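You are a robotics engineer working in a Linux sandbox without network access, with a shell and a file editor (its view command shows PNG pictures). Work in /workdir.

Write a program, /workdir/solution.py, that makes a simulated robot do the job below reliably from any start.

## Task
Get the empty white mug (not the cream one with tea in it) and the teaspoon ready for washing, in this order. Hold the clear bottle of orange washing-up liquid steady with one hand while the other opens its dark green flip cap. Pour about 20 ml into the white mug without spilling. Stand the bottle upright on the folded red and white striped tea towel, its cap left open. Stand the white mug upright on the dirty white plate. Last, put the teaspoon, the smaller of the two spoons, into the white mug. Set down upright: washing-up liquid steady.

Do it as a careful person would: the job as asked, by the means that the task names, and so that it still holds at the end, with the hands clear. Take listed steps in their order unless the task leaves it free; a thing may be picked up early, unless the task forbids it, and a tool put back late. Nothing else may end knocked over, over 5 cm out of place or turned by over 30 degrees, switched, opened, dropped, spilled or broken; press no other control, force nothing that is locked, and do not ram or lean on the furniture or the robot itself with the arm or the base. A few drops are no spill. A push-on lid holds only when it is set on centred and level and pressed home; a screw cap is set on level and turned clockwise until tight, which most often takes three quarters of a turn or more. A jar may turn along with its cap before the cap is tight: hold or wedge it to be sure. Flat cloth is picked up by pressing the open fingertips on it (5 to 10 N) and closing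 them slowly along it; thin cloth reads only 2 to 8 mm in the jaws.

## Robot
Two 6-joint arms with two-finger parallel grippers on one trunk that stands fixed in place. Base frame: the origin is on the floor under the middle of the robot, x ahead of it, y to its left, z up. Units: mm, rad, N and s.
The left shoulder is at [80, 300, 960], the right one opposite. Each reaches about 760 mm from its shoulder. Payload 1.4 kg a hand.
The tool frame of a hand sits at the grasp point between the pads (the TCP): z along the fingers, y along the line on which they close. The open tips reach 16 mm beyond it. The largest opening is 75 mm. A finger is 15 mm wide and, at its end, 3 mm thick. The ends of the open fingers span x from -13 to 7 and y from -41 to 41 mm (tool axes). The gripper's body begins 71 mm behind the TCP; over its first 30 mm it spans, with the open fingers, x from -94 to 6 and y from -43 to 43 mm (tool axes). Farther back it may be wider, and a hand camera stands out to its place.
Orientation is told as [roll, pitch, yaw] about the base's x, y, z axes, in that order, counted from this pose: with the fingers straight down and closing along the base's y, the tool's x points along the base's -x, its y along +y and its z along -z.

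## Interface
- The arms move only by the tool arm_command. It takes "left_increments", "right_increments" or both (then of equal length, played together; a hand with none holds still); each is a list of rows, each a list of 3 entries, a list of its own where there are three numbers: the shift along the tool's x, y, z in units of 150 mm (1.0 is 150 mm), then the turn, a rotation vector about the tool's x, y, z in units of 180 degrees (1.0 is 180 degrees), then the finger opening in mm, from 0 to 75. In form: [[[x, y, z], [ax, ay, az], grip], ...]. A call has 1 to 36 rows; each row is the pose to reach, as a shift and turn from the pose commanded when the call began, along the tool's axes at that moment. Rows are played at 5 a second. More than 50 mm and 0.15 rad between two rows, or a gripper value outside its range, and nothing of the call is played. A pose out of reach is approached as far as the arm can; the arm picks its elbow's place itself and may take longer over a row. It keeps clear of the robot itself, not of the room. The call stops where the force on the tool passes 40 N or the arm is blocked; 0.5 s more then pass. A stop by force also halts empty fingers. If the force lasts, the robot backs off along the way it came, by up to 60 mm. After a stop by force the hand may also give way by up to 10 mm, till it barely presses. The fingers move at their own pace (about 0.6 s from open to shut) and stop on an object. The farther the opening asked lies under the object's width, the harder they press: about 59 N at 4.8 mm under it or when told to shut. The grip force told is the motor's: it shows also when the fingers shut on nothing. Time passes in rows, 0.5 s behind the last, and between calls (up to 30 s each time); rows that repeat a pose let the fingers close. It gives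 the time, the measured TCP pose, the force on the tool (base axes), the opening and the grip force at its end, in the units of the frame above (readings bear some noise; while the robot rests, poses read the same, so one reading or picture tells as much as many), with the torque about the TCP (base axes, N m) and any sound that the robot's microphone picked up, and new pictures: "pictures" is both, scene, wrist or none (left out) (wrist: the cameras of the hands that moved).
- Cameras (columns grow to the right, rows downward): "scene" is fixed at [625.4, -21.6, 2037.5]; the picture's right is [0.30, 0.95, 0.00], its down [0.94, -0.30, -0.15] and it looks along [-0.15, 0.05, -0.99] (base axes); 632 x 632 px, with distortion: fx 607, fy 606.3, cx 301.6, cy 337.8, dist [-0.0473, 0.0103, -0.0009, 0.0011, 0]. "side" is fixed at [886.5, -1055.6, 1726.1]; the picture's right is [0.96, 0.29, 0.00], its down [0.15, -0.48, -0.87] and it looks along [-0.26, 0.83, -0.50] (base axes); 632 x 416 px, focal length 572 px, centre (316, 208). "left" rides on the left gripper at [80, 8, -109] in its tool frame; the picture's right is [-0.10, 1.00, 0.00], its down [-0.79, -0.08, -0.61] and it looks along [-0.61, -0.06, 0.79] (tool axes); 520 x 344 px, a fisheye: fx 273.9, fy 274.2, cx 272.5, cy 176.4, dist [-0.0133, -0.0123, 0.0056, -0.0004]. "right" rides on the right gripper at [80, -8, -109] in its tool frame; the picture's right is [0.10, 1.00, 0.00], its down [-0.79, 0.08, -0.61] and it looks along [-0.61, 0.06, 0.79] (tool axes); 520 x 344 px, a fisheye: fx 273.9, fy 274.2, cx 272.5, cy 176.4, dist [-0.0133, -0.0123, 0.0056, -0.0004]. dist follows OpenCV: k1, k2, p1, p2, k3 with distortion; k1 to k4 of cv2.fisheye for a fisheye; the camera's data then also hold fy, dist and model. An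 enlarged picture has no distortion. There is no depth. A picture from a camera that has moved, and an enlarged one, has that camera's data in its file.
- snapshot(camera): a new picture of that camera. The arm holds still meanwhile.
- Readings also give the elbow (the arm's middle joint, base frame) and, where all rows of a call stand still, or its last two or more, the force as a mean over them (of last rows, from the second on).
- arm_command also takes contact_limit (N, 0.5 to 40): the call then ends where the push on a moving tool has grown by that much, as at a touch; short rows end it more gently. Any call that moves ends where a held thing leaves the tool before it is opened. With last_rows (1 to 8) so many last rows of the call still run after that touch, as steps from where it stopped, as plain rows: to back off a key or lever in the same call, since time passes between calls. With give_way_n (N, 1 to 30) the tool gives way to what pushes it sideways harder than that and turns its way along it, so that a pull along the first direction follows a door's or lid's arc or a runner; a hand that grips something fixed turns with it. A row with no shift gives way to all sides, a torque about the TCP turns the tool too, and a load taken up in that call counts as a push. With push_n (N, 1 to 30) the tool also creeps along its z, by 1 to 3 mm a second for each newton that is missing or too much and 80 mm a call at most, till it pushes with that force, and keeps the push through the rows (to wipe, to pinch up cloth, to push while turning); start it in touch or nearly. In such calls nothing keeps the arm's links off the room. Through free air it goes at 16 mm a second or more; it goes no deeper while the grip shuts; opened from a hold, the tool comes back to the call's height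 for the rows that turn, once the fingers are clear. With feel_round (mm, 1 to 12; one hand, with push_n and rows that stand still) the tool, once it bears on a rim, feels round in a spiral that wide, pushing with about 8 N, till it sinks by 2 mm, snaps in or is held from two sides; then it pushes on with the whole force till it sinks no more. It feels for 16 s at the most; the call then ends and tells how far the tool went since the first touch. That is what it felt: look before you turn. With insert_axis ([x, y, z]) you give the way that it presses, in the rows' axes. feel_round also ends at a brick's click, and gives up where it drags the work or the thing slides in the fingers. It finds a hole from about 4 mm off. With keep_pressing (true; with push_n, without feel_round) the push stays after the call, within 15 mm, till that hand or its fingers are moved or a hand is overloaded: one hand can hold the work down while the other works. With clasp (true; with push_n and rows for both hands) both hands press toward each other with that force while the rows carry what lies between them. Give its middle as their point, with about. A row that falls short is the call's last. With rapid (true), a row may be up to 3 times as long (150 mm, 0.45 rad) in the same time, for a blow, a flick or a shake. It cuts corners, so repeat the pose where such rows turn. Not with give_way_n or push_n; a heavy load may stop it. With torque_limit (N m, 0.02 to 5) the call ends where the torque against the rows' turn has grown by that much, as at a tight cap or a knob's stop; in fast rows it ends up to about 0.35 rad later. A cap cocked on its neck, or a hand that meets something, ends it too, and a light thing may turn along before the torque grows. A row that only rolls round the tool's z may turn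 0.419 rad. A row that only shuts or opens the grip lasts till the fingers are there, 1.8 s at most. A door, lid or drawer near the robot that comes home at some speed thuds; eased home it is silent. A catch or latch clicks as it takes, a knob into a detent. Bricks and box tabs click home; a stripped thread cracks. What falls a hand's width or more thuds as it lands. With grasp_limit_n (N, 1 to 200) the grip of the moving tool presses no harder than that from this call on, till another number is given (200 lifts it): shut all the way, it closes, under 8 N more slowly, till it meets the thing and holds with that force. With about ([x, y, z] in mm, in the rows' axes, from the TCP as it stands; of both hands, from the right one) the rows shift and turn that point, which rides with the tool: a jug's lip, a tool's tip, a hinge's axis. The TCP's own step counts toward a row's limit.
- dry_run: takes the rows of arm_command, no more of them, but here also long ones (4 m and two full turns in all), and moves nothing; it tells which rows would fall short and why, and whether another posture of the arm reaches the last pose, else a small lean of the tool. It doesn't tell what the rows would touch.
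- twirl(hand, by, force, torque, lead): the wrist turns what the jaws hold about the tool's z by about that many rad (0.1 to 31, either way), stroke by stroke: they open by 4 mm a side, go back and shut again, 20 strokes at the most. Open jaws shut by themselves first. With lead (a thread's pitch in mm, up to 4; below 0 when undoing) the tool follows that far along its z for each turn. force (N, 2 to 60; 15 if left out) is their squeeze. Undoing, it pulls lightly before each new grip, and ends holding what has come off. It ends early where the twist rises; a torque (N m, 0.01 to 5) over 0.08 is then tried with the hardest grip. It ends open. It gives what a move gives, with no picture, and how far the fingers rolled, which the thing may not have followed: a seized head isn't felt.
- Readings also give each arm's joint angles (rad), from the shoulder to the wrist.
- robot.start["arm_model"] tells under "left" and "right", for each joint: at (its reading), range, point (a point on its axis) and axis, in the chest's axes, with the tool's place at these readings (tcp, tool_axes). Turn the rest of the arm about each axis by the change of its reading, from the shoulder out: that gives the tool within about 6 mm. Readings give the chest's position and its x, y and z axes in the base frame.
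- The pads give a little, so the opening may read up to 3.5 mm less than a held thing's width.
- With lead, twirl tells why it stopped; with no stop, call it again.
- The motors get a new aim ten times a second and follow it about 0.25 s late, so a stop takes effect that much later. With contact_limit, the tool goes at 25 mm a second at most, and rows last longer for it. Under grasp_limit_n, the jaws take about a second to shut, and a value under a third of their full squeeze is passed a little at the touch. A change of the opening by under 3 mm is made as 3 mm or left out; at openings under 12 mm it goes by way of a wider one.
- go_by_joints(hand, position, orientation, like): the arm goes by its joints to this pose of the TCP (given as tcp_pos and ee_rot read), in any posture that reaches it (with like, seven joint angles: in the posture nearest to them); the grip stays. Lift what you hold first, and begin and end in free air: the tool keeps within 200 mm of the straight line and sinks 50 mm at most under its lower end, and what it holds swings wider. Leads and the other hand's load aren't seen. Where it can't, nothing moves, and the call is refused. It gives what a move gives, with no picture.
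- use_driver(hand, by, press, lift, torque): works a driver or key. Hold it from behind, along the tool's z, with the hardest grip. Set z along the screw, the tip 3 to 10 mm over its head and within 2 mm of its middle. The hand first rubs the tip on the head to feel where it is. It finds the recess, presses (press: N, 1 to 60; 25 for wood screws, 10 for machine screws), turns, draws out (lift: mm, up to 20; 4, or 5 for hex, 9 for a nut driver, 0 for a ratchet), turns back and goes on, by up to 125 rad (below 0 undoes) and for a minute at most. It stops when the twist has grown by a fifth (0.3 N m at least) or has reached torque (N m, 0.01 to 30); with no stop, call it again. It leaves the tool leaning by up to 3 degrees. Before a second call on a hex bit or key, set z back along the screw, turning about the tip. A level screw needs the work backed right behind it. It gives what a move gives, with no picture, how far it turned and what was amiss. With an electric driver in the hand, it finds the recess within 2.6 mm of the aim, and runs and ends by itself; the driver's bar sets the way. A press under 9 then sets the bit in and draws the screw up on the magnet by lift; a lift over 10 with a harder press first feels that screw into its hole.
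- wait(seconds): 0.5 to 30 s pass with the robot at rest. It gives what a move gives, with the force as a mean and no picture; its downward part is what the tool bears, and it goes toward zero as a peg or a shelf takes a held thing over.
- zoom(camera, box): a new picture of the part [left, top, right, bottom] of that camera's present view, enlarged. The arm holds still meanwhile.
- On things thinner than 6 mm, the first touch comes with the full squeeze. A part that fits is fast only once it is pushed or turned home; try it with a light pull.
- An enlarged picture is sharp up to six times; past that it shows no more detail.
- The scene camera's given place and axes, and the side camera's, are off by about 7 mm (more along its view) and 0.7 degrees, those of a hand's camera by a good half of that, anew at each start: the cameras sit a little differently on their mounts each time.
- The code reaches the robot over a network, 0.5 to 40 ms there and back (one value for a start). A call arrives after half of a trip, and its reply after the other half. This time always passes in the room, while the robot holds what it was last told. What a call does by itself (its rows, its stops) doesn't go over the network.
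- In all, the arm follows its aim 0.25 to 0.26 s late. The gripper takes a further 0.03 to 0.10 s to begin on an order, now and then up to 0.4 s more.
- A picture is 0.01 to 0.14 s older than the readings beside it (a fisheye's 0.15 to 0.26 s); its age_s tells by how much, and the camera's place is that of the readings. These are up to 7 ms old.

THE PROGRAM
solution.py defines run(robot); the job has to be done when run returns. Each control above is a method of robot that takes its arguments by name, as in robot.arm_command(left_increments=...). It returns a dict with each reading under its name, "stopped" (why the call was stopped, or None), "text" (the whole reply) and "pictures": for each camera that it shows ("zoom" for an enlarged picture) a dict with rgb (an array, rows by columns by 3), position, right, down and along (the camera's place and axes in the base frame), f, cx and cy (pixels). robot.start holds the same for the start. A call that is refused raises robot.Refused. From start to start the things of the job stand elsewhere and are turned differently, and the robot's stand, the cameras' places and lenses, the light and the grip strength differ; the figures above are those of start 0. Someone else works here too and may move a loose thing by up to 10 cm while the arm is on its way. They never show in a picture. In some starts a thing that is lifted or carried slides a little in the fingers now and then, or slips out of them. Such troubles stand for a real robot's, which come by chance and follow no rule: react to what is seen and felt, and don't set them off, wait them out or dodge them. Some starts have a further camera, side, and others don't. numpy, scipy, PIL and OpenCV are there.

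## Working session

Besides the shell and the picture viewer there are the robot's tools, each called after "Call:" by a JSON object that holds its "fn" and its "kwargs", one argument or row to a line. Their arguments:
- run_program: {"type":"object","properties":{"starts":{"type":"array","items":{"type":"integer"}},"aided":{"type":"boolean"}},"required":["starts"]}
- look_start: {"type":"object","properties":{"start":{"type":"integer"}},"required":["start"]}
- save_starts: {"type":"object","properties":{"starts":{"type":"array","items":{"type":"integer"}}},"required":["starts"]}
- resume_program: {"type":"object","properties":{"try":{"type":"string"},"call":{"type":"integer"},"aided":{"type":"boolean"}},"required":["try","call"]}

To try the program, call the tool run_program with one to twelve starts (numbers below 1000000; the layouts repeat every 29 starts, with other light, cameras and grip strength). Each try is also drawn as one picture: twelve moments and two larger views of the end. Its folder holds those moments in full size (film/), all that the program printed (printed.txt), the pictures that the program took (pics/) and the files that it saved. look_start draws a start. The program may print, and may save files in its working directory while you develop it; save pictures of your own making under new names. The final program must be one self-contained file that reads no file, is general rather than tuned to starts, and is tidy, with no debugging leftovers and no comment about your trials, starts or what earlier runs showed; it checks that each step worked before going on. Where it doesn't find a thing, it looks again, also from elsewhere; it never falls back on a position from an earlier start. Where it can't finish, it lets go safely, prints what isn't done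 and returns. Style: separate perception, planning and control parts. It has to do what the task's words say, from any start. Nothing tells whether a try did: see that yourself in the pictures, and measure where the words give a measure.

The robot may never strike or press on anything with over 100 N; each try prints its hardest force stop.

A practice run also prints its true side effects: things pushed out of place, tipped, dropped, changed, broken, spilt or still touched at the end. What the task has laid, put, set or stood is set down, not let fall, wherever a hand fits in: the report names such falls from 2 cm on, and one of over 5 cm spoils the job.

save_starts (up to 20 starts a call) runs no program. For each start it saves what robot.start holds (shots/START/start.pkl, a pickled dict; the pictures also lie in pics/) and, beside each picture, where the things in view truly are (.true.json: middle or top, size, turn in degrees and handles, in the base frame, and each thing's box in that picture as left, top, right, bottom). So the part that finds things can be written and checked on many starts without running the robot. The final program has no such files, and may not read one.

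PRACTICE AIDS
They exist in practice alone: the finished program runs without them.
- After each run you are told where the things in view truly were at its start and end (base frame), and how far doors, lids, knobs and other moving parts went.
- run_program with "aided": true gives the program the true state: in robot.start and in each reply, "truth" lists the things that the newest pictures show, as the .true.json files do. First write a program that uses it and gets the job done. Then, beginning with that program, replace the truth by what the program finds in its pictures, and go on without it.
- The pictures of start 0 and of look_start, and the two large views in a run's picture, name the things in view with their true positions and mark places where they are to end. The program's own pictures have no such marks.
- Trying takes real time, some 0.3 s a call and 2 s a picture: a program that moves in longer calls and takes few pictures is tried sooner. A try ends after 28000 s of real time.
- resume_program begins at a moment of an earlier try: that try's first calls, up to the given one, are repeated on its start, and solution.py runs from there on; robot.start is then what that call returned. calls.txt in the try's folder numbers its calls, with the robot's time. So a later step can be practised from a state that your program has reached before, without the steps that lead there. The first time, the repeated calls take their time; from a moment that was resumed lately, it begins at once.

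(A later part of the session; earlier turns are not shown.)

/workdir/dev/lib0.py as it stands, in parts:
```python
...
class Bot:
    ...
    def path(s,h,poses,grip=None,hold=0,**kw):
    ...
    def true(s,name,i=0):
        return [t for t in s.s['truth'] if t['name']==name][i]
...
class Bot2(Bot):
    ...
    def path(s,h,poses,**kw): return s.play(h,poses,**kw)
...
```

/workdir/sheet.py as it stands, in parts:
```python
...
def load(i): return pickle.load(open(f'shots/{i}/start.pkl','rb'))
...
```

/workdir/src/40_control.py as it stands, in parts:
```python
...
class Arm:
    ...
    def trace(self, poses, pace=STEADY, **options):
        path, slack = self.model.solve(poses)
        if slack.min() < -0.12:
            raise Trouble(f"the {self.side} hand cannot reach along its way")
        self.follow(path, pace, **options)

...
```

View /workdir/runs/046_start9/film.png

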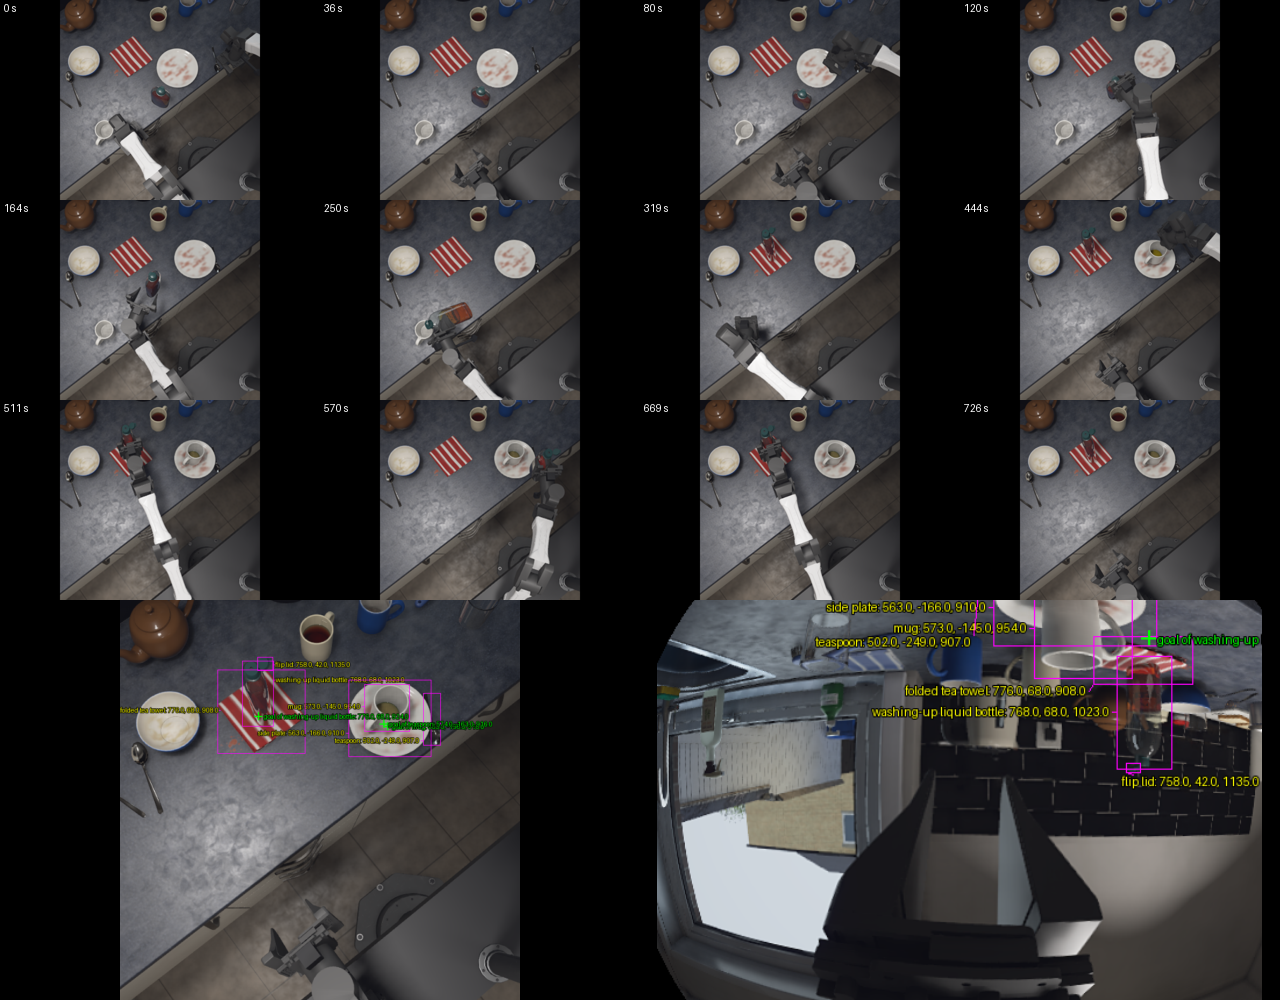

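```bash
cd /workdir; ls -la --time-style=full-iso runs/046_start9 runs/046_start8 runs/039_start[09]/printed.txt runs/038_start[09]/printed.txt| cut -c24-; grep -c go_by runs/046_start[89]/calls.txt; ls runs/046_start[89]/pics | grep -c png; grep -E "set_down" runs/046_start8/trace.txt | grep -v carry | tail -32 | cut -c1-230 | sed 's/<set_down<[a-z_<>]*//'
```

```text
t  853 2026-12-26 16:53:09.304436333 +0000 runs/038_start0/printed.txt
t  989 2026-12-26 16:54:30.461120066 +0000 runs/038_start9/printed.txt
t  830 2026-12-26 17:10:54.419779478 +0000 runs/039_start0/printed.txt
t 3085 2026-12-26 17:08:22.307859314 +0000 runs/039_start9/printed.txt



ent    4096 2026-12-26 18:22:10.750568443 +0000 .
ent    4096 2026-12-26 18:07:02.406535244 +0000 ..
ent    7441 1970-01-01 00:00:00.000000000 +0000 calls.txt
ent    4096 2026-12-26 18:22:10.718568442 +0000 film
ent 1110469 1970-01-01 00:00:00.000000000 +0000 film.png
ent 8280570 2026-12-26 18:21:41.908735828 +0000 log.pkl
ent    4096 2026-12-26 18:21:40.401742747 +0000 pics
ent    1424 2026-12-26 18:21:41.908735828 +0000 printed.txt
ent 4561144 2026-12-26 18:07:40.290231832 +0000 scene.pkl
ent   93139 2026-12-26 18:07:02.412509200 +0000 solution.py
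ent   67668 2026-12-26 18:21:27.579359792 +0000 trace.txt



ent     4096 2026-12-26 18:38:19.258603842 +0000 .
ent     4096 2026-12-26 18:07:02.406535244 +0000 ..
ent    15116 1970-01-01 00:00:00.000000000 +0000 calls.txt
ent     4096 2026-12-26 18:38:19.198603839 +0000 film
ent  1133864 1970-01-01 00:00:00.000000000 +0000 film.png
ent 21458323 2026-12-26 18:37:32.270602124 +0000 log.pkl
ent    12288 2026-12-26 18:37:31.283476400 +0000 pics
ent     4004 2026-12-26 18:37:32.274602124 +0000 printed.txt
ent  4561144 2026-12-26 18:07:38.992662169 +0000 scene.pkl
ent    93139 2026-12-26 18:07:02.089835779 +0000 solution.py
ent   125770 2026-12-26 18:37:29.873565394 +0000 trace.txt
runs/046_start8/calls.txt:202
runs/046_start9/calls.txt:361
157
67 78.6 l H glide<touch_down<set_down at [ 421.5 -230.3 1063.1] y-95 p-2 lag [ 1.6 -0.4 26.7] [-0.1 -0.7 -0.8 -4.1  0.   0.2] q [ 43  44  71 -28  38   4] w 3.0 b [ 0.1  1.   0.4 -1.   0.   0. ] F [ 1.1 -0.8 -2. ] gap 45.6  bottle@
68 79.3 l H touch_down at [ 420.7 -230.4 1056.6] y-95 p-1 lag [ 1.  -0.3 27.9] [-0.1 -0.9 -0.5 -5.  -0.2 -0. ] q [ 43  44  71 -29  37   4] w 3.0 b [ 0.1  1.   0.4 -1.   0.   0. ] F [-0.1 -0.2 -1.4] gap 45.6  bott
69 80.1 l H touch_down at [ 420.1 -230.1 1052.6] y-95 p-2 lag [ 1.3 -0.6 26.8] [-0.1 -0.7 -1.  -4.  -0.3 -0. ] q [ 43  44  72 -30  37   4] w 3.0 b [ 0.1  1.   0.4 -1.   0.   0. ] F [ 0.8 -1.4 -1.2] gap 45.6  bott
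70 80.8 l H touch_down at [ 420.6 -230.1 1048.4] y-95 p-1 lag [ 1.4 -0.8 26. ] [-0.1 -0.6 -0.6 -4.8 -0.3 -0. ] q [ 43  45  72 -31  37   4] w 3.0 b [ 0.1  1.   0.4 -1.   0.   0. ] F [ 1.3 -2.  -1.6] gap 45.6  bott
71 81.6 l H touch_down at [ 419.1 -230.9 1048.3] y-96 p-2 lag [ 2.5 -0.1 21. ] [-0.2 -0.4 -0.8 -3.7 -0.3 -0. ] q [ 43  45  73 -33  37   4] w 3.0 b [ 0.1  1.   0.4 -1.   0.   0. ] F [-2.3  1.7 -1.3] gap 45.6  bott
72 82.3 l 1 glide<bear_down<set_down at [ 418.2 -230.6 1047.6] y-96 p-3 lag [  2.   -0.3 -18.5] [-0.1  1.6  0.2  0.2 -0.2 -0.3] q [ 43  45  74 -35  37   5] w 0.0 b [ 0.1  1.   0.4 -1.   0.   0. ] F [ 2.  -0.8  4.5] gap 45.6  bottl
201 215.5 l H glide<settle<set_down at [ 651.1   57.6 1105.7] y0 p-2 lag [-0.6 -2.8 43.8] [ 0.2 -1.  -1.9 -4.3 -0.4  0.1] q [ 29  32  81 -27 119   4] w 3.0 b [-0.1  0.9  0.4 -0.6  0.  -0.2] F [-3.8  3.3 -6.3] gap 45.3  bottle@[ 66
202 216.3 l H glide<settle<set_down at [ 651.2   57.1 1103.2] y0 p-2 lag [ 0.6 -1.8 41.6] [ 0.1 -0.7 -1.9 -4.6 -0.2 -0.6] q [ 29  33  81 -27 119   4] w 3.0 b [-0.1  0.9  0.4 -0.6  0.  -0.2] F [-6.   3.9 -5.2] gap 45.3  bottle@[ 66
203 217.0 l H glide<settle<set_down at [ 653.3   59.5 1099. ] y0 p-2 lag [ 1.7  0.5 41.2] [-0.1 -0.8 -1.6 -5.  -0.1 -0.4] q [ 29  33  81 -26 119   4] w 3.0 b [-0.1  0.9  0.4 -0.6  0.  -0.2] F [-3.5  1.6 -3.6] gap 45.3  bottle@[ 67
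204 217.8 l H glide<settle<set_down at [ 653.5   59.3 1097.7] y0 p-1 lag [ 2.1  0.7 40.1] [-0.1 -0.7 -1.6 -4.9 -0.1 -0.5] q [ 29  33  81 -26 119   4] w 3.0 b [-0.1  0.9  0.4 -0.6  0.  -0.2] F [-3.8  1.4 -4.3] gap 45.3  bottle@[ 67
205 218.5 l H settle at [ 653.8   57.8 1090.8] y0 p-1 lag [ 0.5 -3.1 43.8] [ 0.2 -0.9 -1.6 -5.3  0.1  0.3] q [ 29  34  81 -26 120   4] w 3.1 b [ 0.   1.2  0.7 -1.1  0.1 -0.2] F [-5.4  4.2 -3.9] gap 45.3
206 219.3 l H settle at [ 654.9   58.7 1093.8] y0 p-2 lag [-2.6  3.  51.3] [-0.1 -2.2 -1.  -5.  -0.1 -0.3] q [ 29  34  81 -28 119   4] w 3.1 b [ 0.   1.2  0.7 -1.1  0.1 -0.2] F [ 0.1 -0.5 -4. ] gap 45.3
207 220.1 l H settle at [ 654.7   57.6 1092.5] y0 p-2 lag [-1.4  0.9 47.7] [ 0.  -1.7 -1.5 -4.4  0.2 -0. ] q [ 29  34  81 -28 119   4] w 3.1 b [ 0.   1.2  0.7 -1.1  0.1 -0.2] F [-3.5  1.2 -4.4] gap 45.3
208 220.8 l H glide<touch_down<set_down at [ 654.5   57.4 1092.2] y0 p-2 lag [ 0.1  0.4 37.1] [ 0.  -0.9 -0.9 -5.1  0.3 -0. ] q [ 29  34  81 -28 119   4] w 3.0 b [ 0.   1.   0.5 -0.7  0.2 -0. ] F [ 1.7 -0.4 -1.7] gap 45.3  bottle@
209 221.6 l H glide<touch_down<set_down at [ 653.8   57.8 1088.7] y0 p-2 lag [ 0.8 -0.1 34.5] [ 0.1 -0.7 -0.9 -5.   0.4  0. ] q [ 29  34  82 -30 119   4] w 3.0 b [ 0.   1.   0.5 -0.7  0.2 -0. ] F [-0.8 -0.8 -1.9] gap 45.3  bottle@
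210 222.3 l H glide<touch_down<set_down at [ 653.6   58.2 1081.8] y0 p-2 lag [ 1.1 -0.9 35.4] [ 0.1 -0.7 -0.8 -5.5  0.3  0.4] q [ 29  34  83 -30 119   4] w 3.0 b [ 0.   1.   0.5 -0.7  0.2 -0. ] F [ 0.9 -0.6 -1.6] gap 45.3  bottle@
211 223.1 l H glide<touch_down<set_down at [ 654.    58.8 1079.2] y0 p-2 lag [ 0.7 -0.4 35. ] [ 0.1 -0.8 -0.9 -4.8  0.4  0.3] q [ 29  34  83 -31 119   4] w 3.0 b [ 0.   1.   0.5 -0.7  0.2 -0. ] F [ 2.2 -0.6 -1.7] gap 45.3  bottle@
212 223.8 l H touch_down at [ 654.4   57.7 1077.5] y0 p-2 lag [ 0.5 -1.5 31.7] [ 0.1 -0.7 -0.6 -5.  -0.   0.3] q [ 29  35  84 -32 119   4] w 3.0 b [ 0.   1.   0.5 -0.7  0.2 -0. ] F [ 2.5 -1.8 -1.2] gap 45.3  bottle@
213 224.6 l H touch_down at [ 654.3   58.8 1076.1] y0 p-3 lag [ 0.8 -0.7 27.9] [ 0.1 -0.5 -0.4 -4.9  0.2  0.2] q [ 29  35  84 -33 119   4] w 3.0 b [ 0.   1.   0.5 -0.7  0.2 -0. ] F [ 0.   0.  -0.5] gap 45.3  bottle@
214 225.5 l 2 glide<bear_down<set_down at [ 653.5   58.1 1073.2] y0 p-3 lag [  2.1   0.8 -17.9] [-0.1  1.4  0.7 -0.9  0.1  0.2] q [ 29  35  85 -34 120   4] w 0.0 b [ 0.   1.   0.5 -0.7  0.2 -0. ] F [0.4 1.4 3.3] gap 45.3  bottle@[
273 283.7 l H settle at [ 413.1 -103.1 1035.4] y-29 p47 lag [ 6.3 -5.  14.8] [ 0.1 -0.4 -1.2 -1.6  1.1 -0.1] q [ 51  34  54  51 105  20] w 2.2 b [ 0.   0.5  0.3 -0.4  0.3 -0.1] F [ 2.8 -3.8 -0.2] gap 4.
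274 284.5 l H settle at [ 415.2 -103.2 1035.2] y-29 p47 lag [ 6.9 -2.  22.6] [-0.2 -1.7 -0.2 -2.4  0.6 -0.8] q [ 51  34  54  50 104  20] w 2.2 b [ 0.   0.5  0.3 -0.4  0.3 -0.1] F [ 5.4 -9.9  2. ] gap 4.
275 285.2 l H settle at [ 413.4 -102.9 1032.6] y-29 p47 lag [ 7.5 -3.7 21.7] [-0.  -1.1 -1.  -2.1  1.  -0.5] q [ 51  34  54  50 104  20] w 2.2 b [ 0.   0.5  0.3 -0.4  0.3 -0.1] F [-5.9  5.8 -7. ] gap 4.
276 286.0 l H settle at [ 413.1 -104.3 1035.7] y-29 p47 lag [ 7.6 -4.4 17.4] [ 0.1 -0.5 -1.4 -1.7  1.4 -0.1] q [ 51  34  54  50 104  20] w 2.4 b [-0.   0.6  0.2 -0.6  0.3 -0.2] F [-3.2  6.6 -6.3] gap 4.
277 286.7 l H settle at [ 417.4 -104.6 1036.7] y-29 p46 lag [ 6.1 -1.2 24.2] [-0.1 -1.9 -0.3 -2.2  0.8 -0.8] q [ 51  34  54  50 104  20] w 2.4 b [-0.   0.6  0.2 -0.6  0.3 -0.2] F [ 2.6 -2.9 -2.3] gap 4.
278 287.5 l H settle at [ 415.7 -105.2 1034.4] y-29 p46 lag [ 6.4 -1.9 23. ] [-0.1 -1.2 -1.2 -1.4  1.  -0.4] q [ 51  34  54  49 104  20] w 2.4 b [-0.   0.6  0.2 -0.6  0.3 -0.2] F [ 4.1 -5.3  0.4] gap 4.
279 288.2 l H glide<touch_down<set_down at [ 415.7 -105.2 1034.4] y-29 p46 lag [ 6.6 -2.2 22.6] [-0.1 -1.9  0.3 -2.8  1.  -0.4] q [ 51  34  54  49 104  20] w 2.3 b [-0.1  0.5  0.  -0.2  0.4 -0.1] F [ 3.  -3.6 -0.8] gap 4.2  mug@[4
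280 289.0 l H glide<touch_down<set_down at [ 416.4 -104.4 1026.1] y-29 p47 lag [ 5.9 -2.8 25.3] [ 0.  -2.2  0.3 -2.8  1.  -0.4] q [ 51  34  56  48 104  20] w 2.3 b [-0.1  0.5  0.  -0.2  0.4 -0.1] F [  8.1 -11.3   2.6] gap 4.2  mug
281 289.8 l H glide<touch_down<set_down at [ 415.5 -105.  1023.5] y-29 p46 lag [ 6.8 -2.2 22.3] [-0.1 -1.8 -0.  -2.4  1.  -0. ] q [ 51  33  58  46 104  20] w 2.3 b [-0.1  0.5  0.  -0.2  0.4 -0.1] F [ 4.5 -6.2  0.7] gap 4.2  mug@[4
282 290.5 l H glide<touch_down<set_down at [ 415.9 -103.9 1023.2] y-29 p46 lag [ 6.3 -3.2 19.9] [ 0.  -1.6  0.1 -2.6  1.  -0.1] q [ 51  33  59  46 104  20] w 2.3 b [-0.1  0.5  0.  -0.2  0.4 -0.1] F [-1.1  0.4 -2.1] gap 4.2  mug@[4
283 291.3 l H touch_down at [ 417.3 -105.2 1023.8] y-29 p46 lag [ 5.1 -2.2 14.3] [ 0.  -1.5  0.9 -2.7  0.9 -0.1] q [ 51  32  60  44 104  20] w 2.3 b [-0.1  0.5  0.  -0.2  0.4 -0.1] F [ 3.6 -5.4  2.5] gap 4.2  mug@[4
284 292.0 l 1 glide<bear_down<set_down at [ 416.1 -105.4 1023.2] y-30 p46 lag [ 3.1  0.2 -1.2] [-0.2  0.1  0.3 -0.7  0.4  0.2] q [ 51  32  60  44 104  20] w 0.0 b [-0.1  0.5  0.  -0.2  0.4 -0.1] F [-3.   4.6 -3.5] gap 4.2  mug@[44
```

```bash
cd /workdir; show(){ awk -v a=$2 -v b=$3 '$1>=a && $1<=b' runs/$1/trace.txt | sed -E 's/<(pour|stand|run|hold|open_cap|put_spoon_in|<lambda>)[a-z_<>]*//; s/ q \[[^]]*\]//; s/ b \[[^]]*\]//; s/ +/ /g' | cut -c1-200; }; show 046_start8 233 247; show 046_start8 268 287; show 046_start8 208 215
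```

```text
233 252.6 l 7 glide<grip at [445.5 398.9 993.5] y-24 p49 lag [0.1 0.9 2.2] [-0.1 -0.5 0.3 -0.5 0.1 0.1] w 0.0 F [5.6 3. 2.3] gap 31.8 
234 254.0 l 3 fingers<grip at [446.5 399.8 993.1] y-24 p49 lag [-0.8 0. 2.7] [-0.1 -0.6 0.3 -0.2 -0.1 0.1] w 0.0 F [2.8 2.2 1.6] gap 6.0 
235 254.8 l H glide<lift<lift<carry at [443.3 398.5 994. ] y-25 p49 lag [ 4.4 2.1 11.3] [-0. -0.8 -0.9 -0.5 -0. -0.1] w 2.6 F [-2.3 -1.1 -4.5] gap 6.0 mug@[459 445 948] y103.0 t1
236 255.5 l H glide<lift<lift<carry at [439.7 397.8 997.8] y-26 p50 lag [ 9.3 3.2 16.4] [ 0.1 -1.1 -1.1 -1.7 -0.1 -0.3] w 2.6 F [-3.5 -1.3 -6.4] gap 6.0 mug@[454 443 951] y103.0 t2
237 256.3 l H glide<lift<lift<carry at [ 441. 398.3 1008.5] y-25 p50 lag [ 8.9 3. 17.4] [ 0. -1.4 -0.9 -2. -0.2 -0.3] w 2.6 F [-1.5 -0.6 -6.2] gap 6.0 mug@[456 444 962] y103.0 t1
238 257.0 l H glide<lift<lift<carry at [ 442.8 399.4 1017. ] y-25 p49 lag [ 7.4 3.7 20.6] [-0.2 -1.6 -1.3 -1.5 -0.3 -0.6] w 2.6 F [-1.8 -2.3 -6.8] gap 6.0 mug@[458 444 970] y103.0 t1
239 257.8 l H glide<lift<lift<carry at [ 442.8 399.4 1026. ] y-24 p49 lag [ 8.3 4. 20.6] [-0.2 -1.4 -1.4 -1.6 -0.4 -0.6] w 2.6 F [ 2.5 0.4 -3.3] gap 6.0 mug@[458 445 979] y103.0 t0
240 258.5 l H glide<lift<lift<carry at [ 443. 399.5 1031.2] y-24 p49 lag [ 9. 4.2 21.7] [-0.2 -1.3 -1.6 -1.7 -0.5 -0.7] w 2.6 F [-0.4 -0.6 -5.8] gap 6.0 mug@[459 445 984] y103.0 t0
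241 259.3 l H settle<lift<lift<carry<set_down at [ 444.4 398.5 1029.3] y-24 p49 lag [11. 3.2 12.4] [ 0.1 -0.2 -1.3 -1.9 -0.2 -0.4] w 2.5 F [-6.8 -3.1 -7.5] gap 6.0 mug@[460 446 984] y103.0 t0
242 260.1 l H settle<lift<lift<carry<set_down at [ 446.4 401.5 1029.9] y-24 p48 lag [ 7.9 2.3 16.9] [-0.1 -1.6 -0.2 -2.6 -0.8 -0.8] w 2.5 F [-1.5 -0.7 -5.1] gap 6.0 mug@[463 446 983] y102.0 t1
243 260.8 l H settle<lift<lift<carry<set_down at [ 446.1 399.2 1029. ] y-24 p48 lag [ 8.7 3.7 15.5] [-0.1 -0.9 -0.9 -2. -0.3 -0.4] w 2.5 F [ 3.7 2.9 -1.4] gap 6.0 mug@[462 446 983] y103.0 t1
244 261.7 l H carry<set_down at [ 447.6 393.1 1028.6] y-24 p49 lag [ 7.7 1.2 18.5] [ 0.2 -1.6 -0.6 -2.1 -0.2 -0.2] w 2.4 F [7.4 4.1 0.3] gap 6.0 mug@[463 441 982] y103.0 t0
245 262.5 l H carry<set_down at [ 446.3 377.1 1031.4] y-23 p48 lag [ 8.7 2.3 16.6] [ 0.1 -1.3 -0.7 -2.3 0.1 -0.2] w 2.4 F [3.4 2.8 0.2] gap 6.0 mug@[461 425 984] y104.0 t0
246 263.3 l H carry<set_down at [ 445.6 355.4 1031.8] y-22 p48 lag [ 8.9 1.7 17.8] [ 0.1 -1.4 -0.6 -2.5 -0.1 -0.3] w 2.4 F [ 0.9 1.1 -2.7] gap 6.0 mug@[459 404 984] y105.0 t0
247 264.1 l H carry<set_down at [ 445.1 333.1 1033.5] y-21 p48 lag [ 8.7 1.5 17.6] [ 0.2 -1.5 -0.4 -2.6 0.3 -0.3] w 2.4 F [7.9 1.7 0.5] gap 6.0 mug@[457 382 985] y106.0 t0
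268 280.6 l H carry<set_down at [ 418.7 -85.5 1045.2] y-21 p46 lag [ 4.5 -4.8 9.6] [ 0.2 -0.4 -0.3 -2. 0.6 -1.1] w 2.4 F [ 0.7 -1.2 0.2] gap 4.2 mug@[445 -31 979] y107.0 t12
269 281.4 l H carry<set_down at [ 416.7 -95. 1044.4] y-25 p46 lag [ 6.2 -6.8 14.9] [ 0.2 -0.3 -1.1 -2.1 0.5 -0.8] w 2.4 F [-4.9 5.4 -6. ] gap 4.2 mug@[447 -43 977] y102.0 t12
270 282.1 l H carry<set_down at [ 415. -100.8 1040.7] y-28 p46 lag [ 7. -7.5 17.6] [ 0.2 -0.6 -0.9 -2.7 0.6 -0.9] w 2.4 F [ 1. -1.3 -1.4] gap 4.2 mug@[448 -49 974] y99.0 t12
271 282.9 l H carry<set_down at [ 416.1 -104.2 1041.2] y-30 p46 lag [ 5.5 -7.4 16.6] [ 0.3 -0.4 -1.1 -2.2 0.8 -0.8] w 2.4 F [-6.8 9.2 -7.7] gap 4.2 mug@[449 -54 975] y97.0 t12
273 283.7 l H settle<set_down at [ 413.1 -103.1 1035.4] y-29 p47 lag [ 6.3 -5. 14.8] [ 0.1 -0.4 -1.2 -1.6 1.1 -0.1] w 2.2 F [ 2.8 -3.8 -0.2] gap 4.2 mug@[446 -51 970] y98.0 t11
274 284.5 l H settle<set_down at [ 415.2 -103.2 1035.2] y-29 p47 lag [ 6.9 -2. 22.6] [-0.2 -1.7 -0.2 -2.4 0.6 -0.8] w 2.2 F [ 5.4 -9.9 2. ] gap 4.2 mug@[447 -54 968] y97.0 t11
275 285.2 l H settle<set_down at [ 413.4 -102.9 1032.6] y-29 p47 lag [ 7.5 -3.7 21.7] [-0. -1.1 -1. -2.1 1. -0.5] w 2.2 F [-5.9 5.8 -7. ] gap 4.2 mug@[445 -52 967] y97.0 t11
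276 286.0 l H settle<set_down at [ 413.1 -104.3 1035.7] y-29 p47 lag [ 7.6 -4.4 17.4] [ 0.1 -0.5 -1.4 -1.7 1.4 -0.1] w 2.4 F [-3.2 6.6 -6.3] gap 4.2 mug@[447 -53 969] y97.0 t11
277 286.7 l H settle<set_down at [ 417.4 -104.6 1036.7] y-29 p46 lag [ 6.1 -1.2 24.2] [-0.1 -1.9 -0.3 -2.2 0.8 -0.8] w 2.4 F [ 2.6 -2.9 -2.3] gap 4.2 mug@[449 -56 969] y97.0 t12
278 287.5 l H settle<set_down at [ 415.7 -105.2 1034.4] y-29 p46 lag [ 6.4 -1.9 23. ] [-0.1 -1.2 -1.2 -1.4 1. -0.4] w 2.4 F [ 4.1 -5.3 0.4] gap 4.2 mug@[448 -55 967] y97.0 t12
279 288.2 l H glide<touch_down<set_down at [ 415.7 -105.2 1034.4] y-29 p46 lag [ 6.6 -2.2 22.6] [-0.1 -1.9 0.3 -2.8 1. -0.4] w 2.3 F [ 3. -3.6 -0.8] gap 4.2 mug@[448 -55 967] y97.0 t12
280 289.0 l H glide<touch_down<set_down at [ 416.4 -104.4 1026.1] y-29 p47 lag [ 5.9 -2.8 25.3] [ 0. -2.2 0.3 -2.8 1. -0.4] w 2.3 F [ 8.1 -11.3 2.6] gap 4.2 mug@[448 -54 959] y97.0 t11
281 289.8 l H glide<touch_down<set_down at [ 415.5 -105. 1023.5] y-29 p46 lag [ 6.8 -2.2 22.3] [-0.1 -1.8 -0. -2.4 1. -0. ] w 2.3 F [ 4.5 -6.2 0.7] gap 4.2 mug@[448 -54 957] y97.0 t12
282 290.5 l H glide<touch_down<set_down at [ 415.9 -103.9 1023.2] y-29 p46 lag [ 6.3 -3.2 19.9] [ 0. -1.6 0.1 -2.6 1. -0.1] w 2.3 F [-1.1 0.4 -2.1] gap 4.2 mug@[448 -55 957] y97.0 t12
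283 291.3 l H touch_down<set_down at [ 417.3 -105.2 1023.8] y-29 p46 lag [ 5.1 -2.2 14.3] [ 0. -1.5 0.9 -2.7 0.9 -0.1] w 2.3 F [ 3.6 -5.4 2.5] gap 4.2 mug@[449 -56 957] y97.0 t12
284 292.0 l 1 glide<bear_down<set_down at [ 416.1 -105.4 1023.2] y-30 p46 lag [ 3.1 0.2 -1.2] [-0.2 0.1 0.3 -0.7 0.4 0.2] w 0.0 F [-3. 4.6 -3.5] gap 4.2 mug@[449 -56 957] y97.0 t13
285 293.4 l 3 fingers<release<let_go at [ 416.3 -105.2 1023.2] y-29 p45 lag [ 2.9 0. -1.2] [-0.2 0.1 0.3 -0.7 0.3 0.1] w 0.0 F [-2.7 3.4 -1.7] gap 32.1 
286 295.5 l 8 glide<withdraw<let_go at [ 416.7 -104.2 1070.1] y-29 p46 lag [ 1. -0.6 -3.7] [ 0.1 1.2 -1.5 1. 0.4 0.1] w 0.0 F [-4. 5.5 -4.2] gap 32.1 
287 299.1 l 15 go<withdraw<let_go at [ 322.8 300.2 1178.3] y0 p21 lag [1.6 1.3 0.2] [-0.8 0.1 0.2 -0.6 -1. -0.5] w 0.0 F [ 0.6 -2.2 2.9] gap 32.1 
208 220.8 l H glide<touch_down<set_down at [ 654.5 57.4 1092.2] y0 p-2 lag [ 0.1 0.4 37.1] [ 0. -0.9 -0.9 -5.1 0.3 -0. ] w 3.0 F [ 1.7 -0.4 -1.7] gap 45.3 bottle@[ 672 61 1039] y3.0 t2
209 221.6 l H glide<touch_down<set_down at [ 653.8 57.8 1088.7] y0 p-2 lag [ 0.8 -0.1 34.5] [ 0.1 -0.7 -0.9 -5. 0.4 0. ] w 3.0 F [-0.8 -0.8 -1.9] gap 45.3 bottle@[ 671 62 1035] y3.0 t1
210 222.3 l H glide<touch_down<set_down at [ 653.6 58.2 1081.8] y0 p-2 lag [ 1.1 -0.9 35.4] [ 0.1 -0.7 -0.8 -5.5 0.3 0.4] w 3.0 F [ 0.9 -0.6 -1.6] gap 45.3 bottle@[ 670 62 1029] y3.0 t2
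211 223.1 l H glide<touch_down<set_down at [ 654. 58.8 1079.2] y0 p-2 lag [ 0.7 -0.4 35. ] [ 0.1 -0.8 -0.9 -4.8 0.4 0.3] w 3.0 F [ 2.2 -0.6 -1.7] gap 45.3 bottle@[ 671 63 1026] y4.0 t1
212 223.8 l H touch_down<set_down at [ 654.4 57.7 1077.5] y0 p-2 lag [ 0.5 -1.5 31.7] [ 0.1 -0.7 -0.6 -5. -0. 0.3] w 3.0 F [ 2.5 -1.8 -1.2] gap 45.3 bottle@[ 672 62 1024] y4.0 t1
213 224.6 l H touch_down<set_down at [ 654.3 58.8 1076.1] y0 p-3 lag [ 0.8 -0.7 27.9] [ 0.1 -0.5 -0.4 -4.9 0.2 0.2] w 3.0 F [ 0. 0. -0.5] gap 45.3 bottle@[ 672 62 1024] y4.0 t1
214 225.5 l 2 glide<bear_down<set_down at [ 653.5 58.1 1073.2] y0 p-3 lag [ 2.1 0.8 -17.9] [-0.1 1.4 0.7 -0.9 0.1 0.2] w 0.0 F [0.4 1.4 3.3] gap 45.3 bottle@[ 672 63 1024] y4.0 t1
215 226.8 l 3 fingers<release<let_go at [ 653.3 59.4 1070.7] y0 p-3 lag [ 2.4 -0.5 -15.4] [-0. 1.4 0. -0.1 0.3 0.2] w 0.0 F [-2.1 -0.1 2.1] gap 75.0 
```

```bash
cd /workdir; grep -nE "zoom|snapshot" runs/046_start9/calls.txt | sed -n '14,24p' | cut -c1-150; ls runs/046_start9/pics | grep png | tr '\n' ' '; echo; ls runs/046_start8/pics | grep png | tail -14 | tr '\n' ' '; python3 - <<'E'
import json
t=json.load(open('/workdir/shots/9/pics/000_scene.true.json')) if __import__('os').path.exists('/workdir/shots/9/pics/000_scene.true.json') else None
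for x in (t if isinstance(t,list) else t['things']):
    if 'spoon' in x['name']: print(x)
E
```

```text
45:45 70.1 s zoom
46:46 70.1 s zoom
49:49 74.6 s snapshot
54:54 81.5 s snapshot
59:59 93.7 s snapshot
62:62 96.7 s zoom
66:66 102.6 s zoom
113:113 144.3 s snapshot
114:114 145.3 s zoom
115:115 147.6 s zoom
116:116 147.8 s zoom
000_left.png 000_right.png 000_scene.png 000_side.png 007_scene.png 008_zoom.png 009_zoom.png 010_zoom.png 011_zoom.png 015_left.png 020_right.png 027_left.png 031_zoom.png 037_zoom.png 052_scene.png 053_zoom.png 054_zoom.png 055_zoom.png 056_zoom.png 060_left.png 066_right.png 072_left.png 076_zoom.png 081_zoom.png 134_scene.png 135_zoom.png 136_zoom.png 137_zoom.png 138_zoom.png 139_zoom.png 145_left.png 148_left.png 154_left.png 161_right.png 165_zoom.png 168_zoom.png 183_zoom.png 208_scene.png 224_zoom.png 239_zoom.png 257_scene.png 282_scene.png 283_zoom.png 284_zoom.png 285_zoom.png 286_zoom.png 290_left.png 293_left.png 314_scene.png 315_zoom.png 316_zoom.png 317_zoom.png 318_zoom.png 319_zoom.png 322_left.png 326_right.png 332_left.png 335_left.png 379_scene.png 380_zoom.png 381_zoom.png 382_zoom.png 383_zoom.png 387_right.png 391_right.png 418_scene.png 434_scene.png 435_zoom.png 436_zoom.png 437_zoom.png 440_left.png 442_zoom.png 444_zoom.png 445_zoom.png 449_left.png 452_left.png 458_left.png 512_scene.png 528_zoom.png 589_scene.png 590_zoom.png 591_zoom.png 592_zoom.png 595_left.png 597_zoom.png 599_zoom.png 600_zoom.png 603_left.png 608_right.png 613_left.png 617_left.png 621_left.png 651_scene.png 666_scene.png 667_zoom.png 668_zoom.png 671_left.png 673_zoom.png 677_left.png 681_right.png 683_zoom.png 687_right.png 689_zoom.png 691_zoom.png 692_zoom.png 693_zoom.png 694_scene.png 695_zoom.png 696_zoom.png 697_zoom.png 700_left.png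 702_zoom.png 704_zoom.png 
304_scene.png 321_scene.png 322_zoom.png 323_zoom.png 324_zoom.png 325_zoom.png 326_zoom.png 330_right.png 333_right.png 349_scene.png 354_scene.png 355_zoom.png 356_zoom.png 357_zoom.png {'name': 'teaspoon', 'centre': [502.0, -249.0, 907.0], 'size': [140.0, 29.0, 14.0], 'yaw': 150.0, 'tilt': 0, 'foot_top_z': [900.0, 914.0], 'handles': [[519.0, -259.0, 907.0]], 'box': [479, 147, 506, 229]}
{'name': 'spoon', 'centre': [805.0, 385.0, 909.0], 'size': [189.0, 39.0, 18.0], 'yaw': -16.0, 'tilt': 0, 'foot_top_z': [900.0, 918.0], 'handles': [[780.0, 392.0, 908.0]], 'box': [18, 224, 69, 339]}
```

```bash
cd /workdir; python3 - <<'E'
import cv2,numpy as np
fs=['046_start9/pics/137_zoom','046_start9/pics/138_zoom','046_start9/pics/139_zoom','046_start9/pics/436_zoom','046_start9/pics/437_zoom','046_start9/pics/666_scene','046_start8/pics/326_zoom','046_start8/pics/357_zoom']
ims=[]
for f in fs:
    im=cv2.imread('runs/'+f+'.png')
    if 'scene' in f: im=im[100:280,380:560]
    im=cv2.resize(im,(400,400),interpolation=cv2.INTER_CUBIC); im=np.uint8(255*(im/255.)**.8); cv2.putText(im,f,(5,15),0,.5,(0,0,255),1); ims.append(im)
cv2.imwrite('view/a.png',np.vstack([np.hstack(ims[:4]),np.hstack(ims[4:])]))
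E
```

```text
(no output)
```

View /workdir/view/a.png

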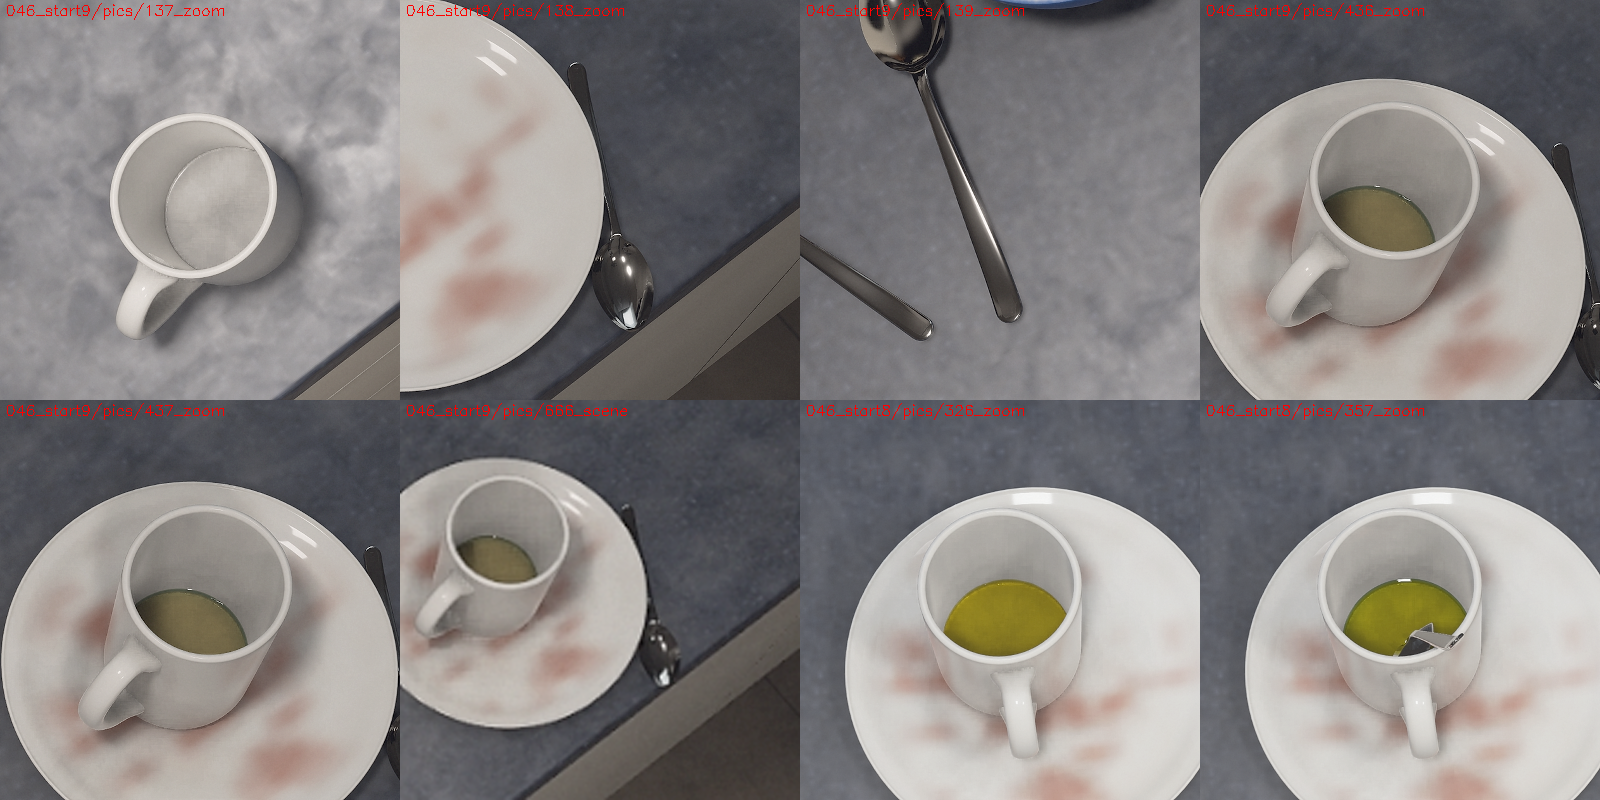

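```bash
cd /workdir; cat > dev/tr.sh <<'E'
#!/bin/bash
awk -v a=$2 -v b=$3 '$1>=a && $1<=b' /workdir/runs/$1/trace.txt | sed -E 's/<(pour|stand|run|hold|open_cap|put_spoon_in|<lambda>)[a-z_<>]*//; s/ q \[[^]]*\]//; s/ b \[[^]]*\]//; s/ +/ /g' | cut -c1-${4:-200}
E
chmod +x dev/tr.sh; dev/tr.sh 046_start8 72 104; dev/tr.sh 046_start9 438 442;  dev/tr.sh 046_start9 501 503; sed -n '97p' runs/046_start8/calls.txt
```

```text
72 82.3 l 1 glide<bear_down<set_down at [ 418.2 -230.6 1047.6] y-96 p-3 lag [ 2. -0.3 -18.5] [-0.1 1.6 0.2 0.2 -0.2 -0.3] w 0.0 F [ 2. -0.8 4.5] gap 45.6 bottle@[ 429 -233 1007] y-96.0 t1
73 83.7 r 3 fingers at [ 322.5 -299.4 1177.7] y0 p21 lag [ 0.4 -1.4 0.6] [-0.8 -0.3 0.4 -0.6 -0.8 -0.2] w 0.0 F [2.2 1.9 2.1] gap 60.0 
74 85.2 r 5 go<look_at at [ 336.7 -273.8 1101.4] y17 p20 lag [-0.9 -0.3 -0.9] [-0.6 -0.3 0.4 -0.1 -1. -0.5] w 0.0 F [0.7 0.1 2.4] gap 60.0 
77 88.7 r 8 go at [ 390.3 -269.7 1139.9] y42 p4 lag [ 1.7 2.2 -2.3] [ 0.4 0.5 0.4 -1.1 -0.2 0.5] w 0.0 F [-0.8 -0.7 2.7] gap 60.0 
80 92.6 r 11 settle at [ 389.4 -265.4 1140.6] y42 p4 lag [-0.3 1.5 0.4] [ 0.2 -0. 0.1 -0.3 -0.1 0.3] w 0.0 F [ 0.3 -0.4 -0.1] gap 60.0 
81 94.6 r 7 glide at [ 419. -233. 1136.7] y42 p3 lag [ 2.4 -0.1 3.9] [ 0.1 0.4 -0.7 -0.4 0.2 0.2] w 0.0 F [-1.8 -0.8 -0.8] gap 60.0 
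84 98.5 r 11 settle<pinch_lid at [ 417.7 -233.3 1140.2] y42 p3 lag [ 0.5 -0.2 -0.6] [-0. 0.1 -0.1 0.2 -0. -0.1] w 0.0 F [0.5 0.5 2.2] gap 60.0 
85 101.2 r 11 settle<pinch_lid at [ 417.3 -233.4 1137.2] y42 p3 lag [ 1.5 -0.3 1.1] [ 0. 0.3 -0.3 -0.1 0. -0. ] w 0.0 F [-2.1 0. -1.9] gap 60.0 
86 104.0 r 11 settle<pinch_lid at [ 419.7 -234.6 1139.7] y42 p3 lag [-0.1 0.6 -0.6] [ 0.1 -0. 0.1 -0.1 0.1 0.1] w 0.0 F [0.4 0.1 0. ] gap 60.0 
87 106.7 r 11 settle<pinch_lid at [ 418.9 -233.5 1136.8] y42 p3 lag [-0.1 0.2 1.4] [-0. 0. -0.3 0.2 -0.2 -0.1] w 0.0 F [0.7 0.5 1.2] gap 60.0 
88 109.5 r 11 settle<pinch_lid at [ 417.5 -232.8 1137.5] y43 p4 lag [ 1. -0.6 1.8] [-0.1 0.1 -0. -0.6 -0. 0.1] w 0.0 F [0.3 0.4 0. ] gap 60.0 
89 111.0 r 3 fingers<pinch_lid at [ 417.8 -232.7 1137.7] y42 p3 lag [ 0.8 -0.7 1.7] [-0.1 0.1 -0. -0.6 -0.1 0.1] w 0.0 F [ 0.5 -0.9 1.5] gap 27.9 
90 116.4 r 24 open_cap at [ 433.4 -235.7 1138.4] y52 p28 lag [2.2 1. 2.5] [ 0.3 0.7 -1.4 0.7 0.1 -0.4] w 0.0 F [-6. 4.1 -6.1] gap 27.9 
91 117.9 r 3 fingers at [ 434.6 -235.9 1141. ] y52 p28 lag [ 1. 1.3 -0. ] [ 0.2 0.3 -0.3 0.1 0. 0. ] w 0.0 F [-0.3 -0.3 -1.6] gap 59.7 
92 123.3 r 24 glide at [ 420.6 -252.3 1150.6] y42 p3 lag [-1.7 0.1 0.1] [-0.1 -0.5 0.6 -0.8 -0.1 0.6] w 0.0 F [ 2.2 -0.1 2.8] gap 59.7 
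93 125.4 r 8 glide at [ 475. -257. 1148.5] y42 p3 lag [2.8 0. 2.8] [ 0.1 0.4 -0.7 -0.2 0.2 0. ] w 0.0 F [-7.2 0.8 -4.3] gap 59.7 
94 126.7 r 4 glide at [ 448.8 -281.7 1173.2] y42 p4 lag [-1.8 -0.1 5.9] [-0.2 -0.3 -0.9 0.8 -0.5 -0.7] w 0.0 F [ 0.6 0.6 -2.1] gap 59.7 
95 129.3 r 9 go at [ 321.9 -299.5 1178.6] y0 p21 lag [-1. -0.1 -3.8] [ 0.1 -0.2 0.6 0.2 0.3 0.2] w 0.0 F [ 1.1 -2.7 0.4] gap 59.7 
97 131.2 l H glide<lift<lift<carry at [ 416.6 -232.3 1048. ] y-95 p-3 lag [-0.8 0.1 1.5] [ 0.1 -0.5 0.7 -0.4 0.5 -0.5] w 2.9 F [ 6.7 -5.5 0.7] gap 45.6 bottle@[ 429 -233 1007] y-95.0 t1
98 132.0 l H glide<lift<lift<carry at [ 417.3 -232.2 1049.9] y-94 p-3 lag [-3.6 0.8 15.8] [ 0.1 -1.4 0. -0.3 -0.3 -0.4] w 2.9 F [ 9.5 -8.2 -2.4] gap 45.6 bottle@[ 430 -233 1007] y-94.0 t1
99 132.8 l H glide<lift<lift<carry at [ 415. -230.6 1050.6] y-93 p-1 lag [-4.7 0.8 34.5] [ 0.2 -2.3 -0.5 -1.9 -0.3 0. ] w 2.9 F [ 7.1 -6.8 -4.8] gap 45.6 bottle@[ 427 -230 1008] y-93.0 t2
100 133.5 l H glide<lift<lift<carry at [ 411.3 -229.4 1052.7] y-93 p0 lag [-3.5 0.8 48.8] [ 0.2 -3. -0.8 -3.7 0.1 -0.3] w 2.9 F [ 5.7 -5. -5.4] gap 45.6 bottle@[ 422 -229 1009] y-93.0 t4
101 134.3 l H glide<lift<lift<carry at [ 409.8 -228.9 1066.2] y-92 p0 lag [-3.6 1.4 48.4] [ 0.1 -2.7 -1.1 -3.5 -0.1 -0.2] w 2.9 F [ 5.1 -3.8 -3.8] gap 45.6 bottle@[ 421 -229 1022] y-93.0 t3
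102 135.0 l H glide<settle<lift<lift at [ 409.6 -229. 1066.5] y-93 p-1 lag [-5.3 1. 47.3] [ 0.2 -2.6 -1.1 -3.5 -0.6 -0.1] w 3.1 F [ 5.3 -5.1 -4.4] gap 45.6 bottle@[ 420 -229 1023] y-93.0 t3
103 135.8 l H glide<settle<lift<lift at [ 409.3 -227.6 1070.9] y-93 p-1 lag [-1.3 3.2 54.4] [-0.2 -2.7 -1.7 -4. -0.3 0.4] w 3.1 F [-0.8 -0.1 -6.8] gap 45.6 bottle@[ 419 -229 1027] y-93.0 t2
104 136.5 l H glide<settle<lift<lift at [ 409.2 -227.5 1072.4] y-93 p-1 lag [-1.5 3.8 55.1] [-0.2 -2.8 -1.6 -4.3 -0.4 0.5] w 3.1 F [-0.7 -0.4 -7.1] gap 45.6 bottle@[ 419 -229 1029] y-93.0 t2
438 515.0 l H settle<lift<lift<carry at [ 763.2 63.2 1095.3] y-22 p-2 lag [-5. 1.5 55. ] [-0. -2.2 -0.7 -5. -0.1 -0.1] w 2.5 F [ 8.3 -2.8 -1.4] gap 45.4 bottle@[ 771 63 1055] y158.0 t1
439 515.7 l H settle<lift<lift<carry at [ 762.3 60.7 1093.8] y-22 p-2 lag [-3.6 0.9 50.6] [ 0. -1.6 -1.4 -4.4 0.2 0.3] w 2.5 F [-5.5 2.3 -4.1] gap 45.4 bottle@[ 771 63 1054] y158.0 t1
440 517.9 l H carry at [ 757.9 59.3 1078.8] y-22 p0 lag [-7.6 -0.7 69.7] [ 0.2 -3.3 -0.4 -5.8 0.1 0.2] w 2.5 F [ 0.1 0.2 -4.5] gap 45.4 bottle@[ 766 62 1038] y158.0 t2
441 518.8 l H carry at [ 742.2 57.1 1082.5] y-23 p-1 lag [-6.1 -0.2 64.6] [ 0.1 -2.8 -0.9 -5.3 -0.2 0.3] w 2.5 F [15.3 -4.9 -1.3] gap 45.4 bottle@[ 751 60 1043] y157.0 t1
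442 519.6 l H carry at [ 721.4 54. 1082.3] y-23 p-1 lag [-6.3 0.2 62.9] [ 0.1 -3. -0.6 -5.2 -0.2 0.2] w 2.5 F [13.9 -4.2 -1.6] gap 45.4 bottle@[ 731 57 1043] y157.0 t1
501 565.0 l H pour at [ 474.3 -264.5 1088.3] y-24 p-1 lag [-2.2 -0.9 36.7] [ 0.3 -0.6 -2. -4. 0.5 -0.6] w 2.5 F [-3.8 9.4 -4.7] gap 45.4 bottle@[ 487 -265 1048] y156.0 t1
502 566.7 l H carry<set_down<clear_hands at [ 471.9 -260.8 1075.8] y-25 p0 lag [-1.1 6.5 60.2] [-0.2 -3.3 -0.6 -4.9 -0.3 -0.4] w 2.6 F [ 6.2 -11.8 -2.3] gap 45.4 bottle@[ 482 -262 1035] y155.0 t2
503 567.5 l H carry<set_down<clear_hands at [ 465.8 -247. 1086.7] y-27 p-1 lag [-0.4 5.9 50.7] [-0.3 -2.7 -0.3 -4.6 -0.3 -0.2] w 2.6 F [ 4.4 -10.6 -2. ] gap 45.4 bottle@[ 475 -249 1046] y153.0 t2
97 131.2 s go_by_joints
```

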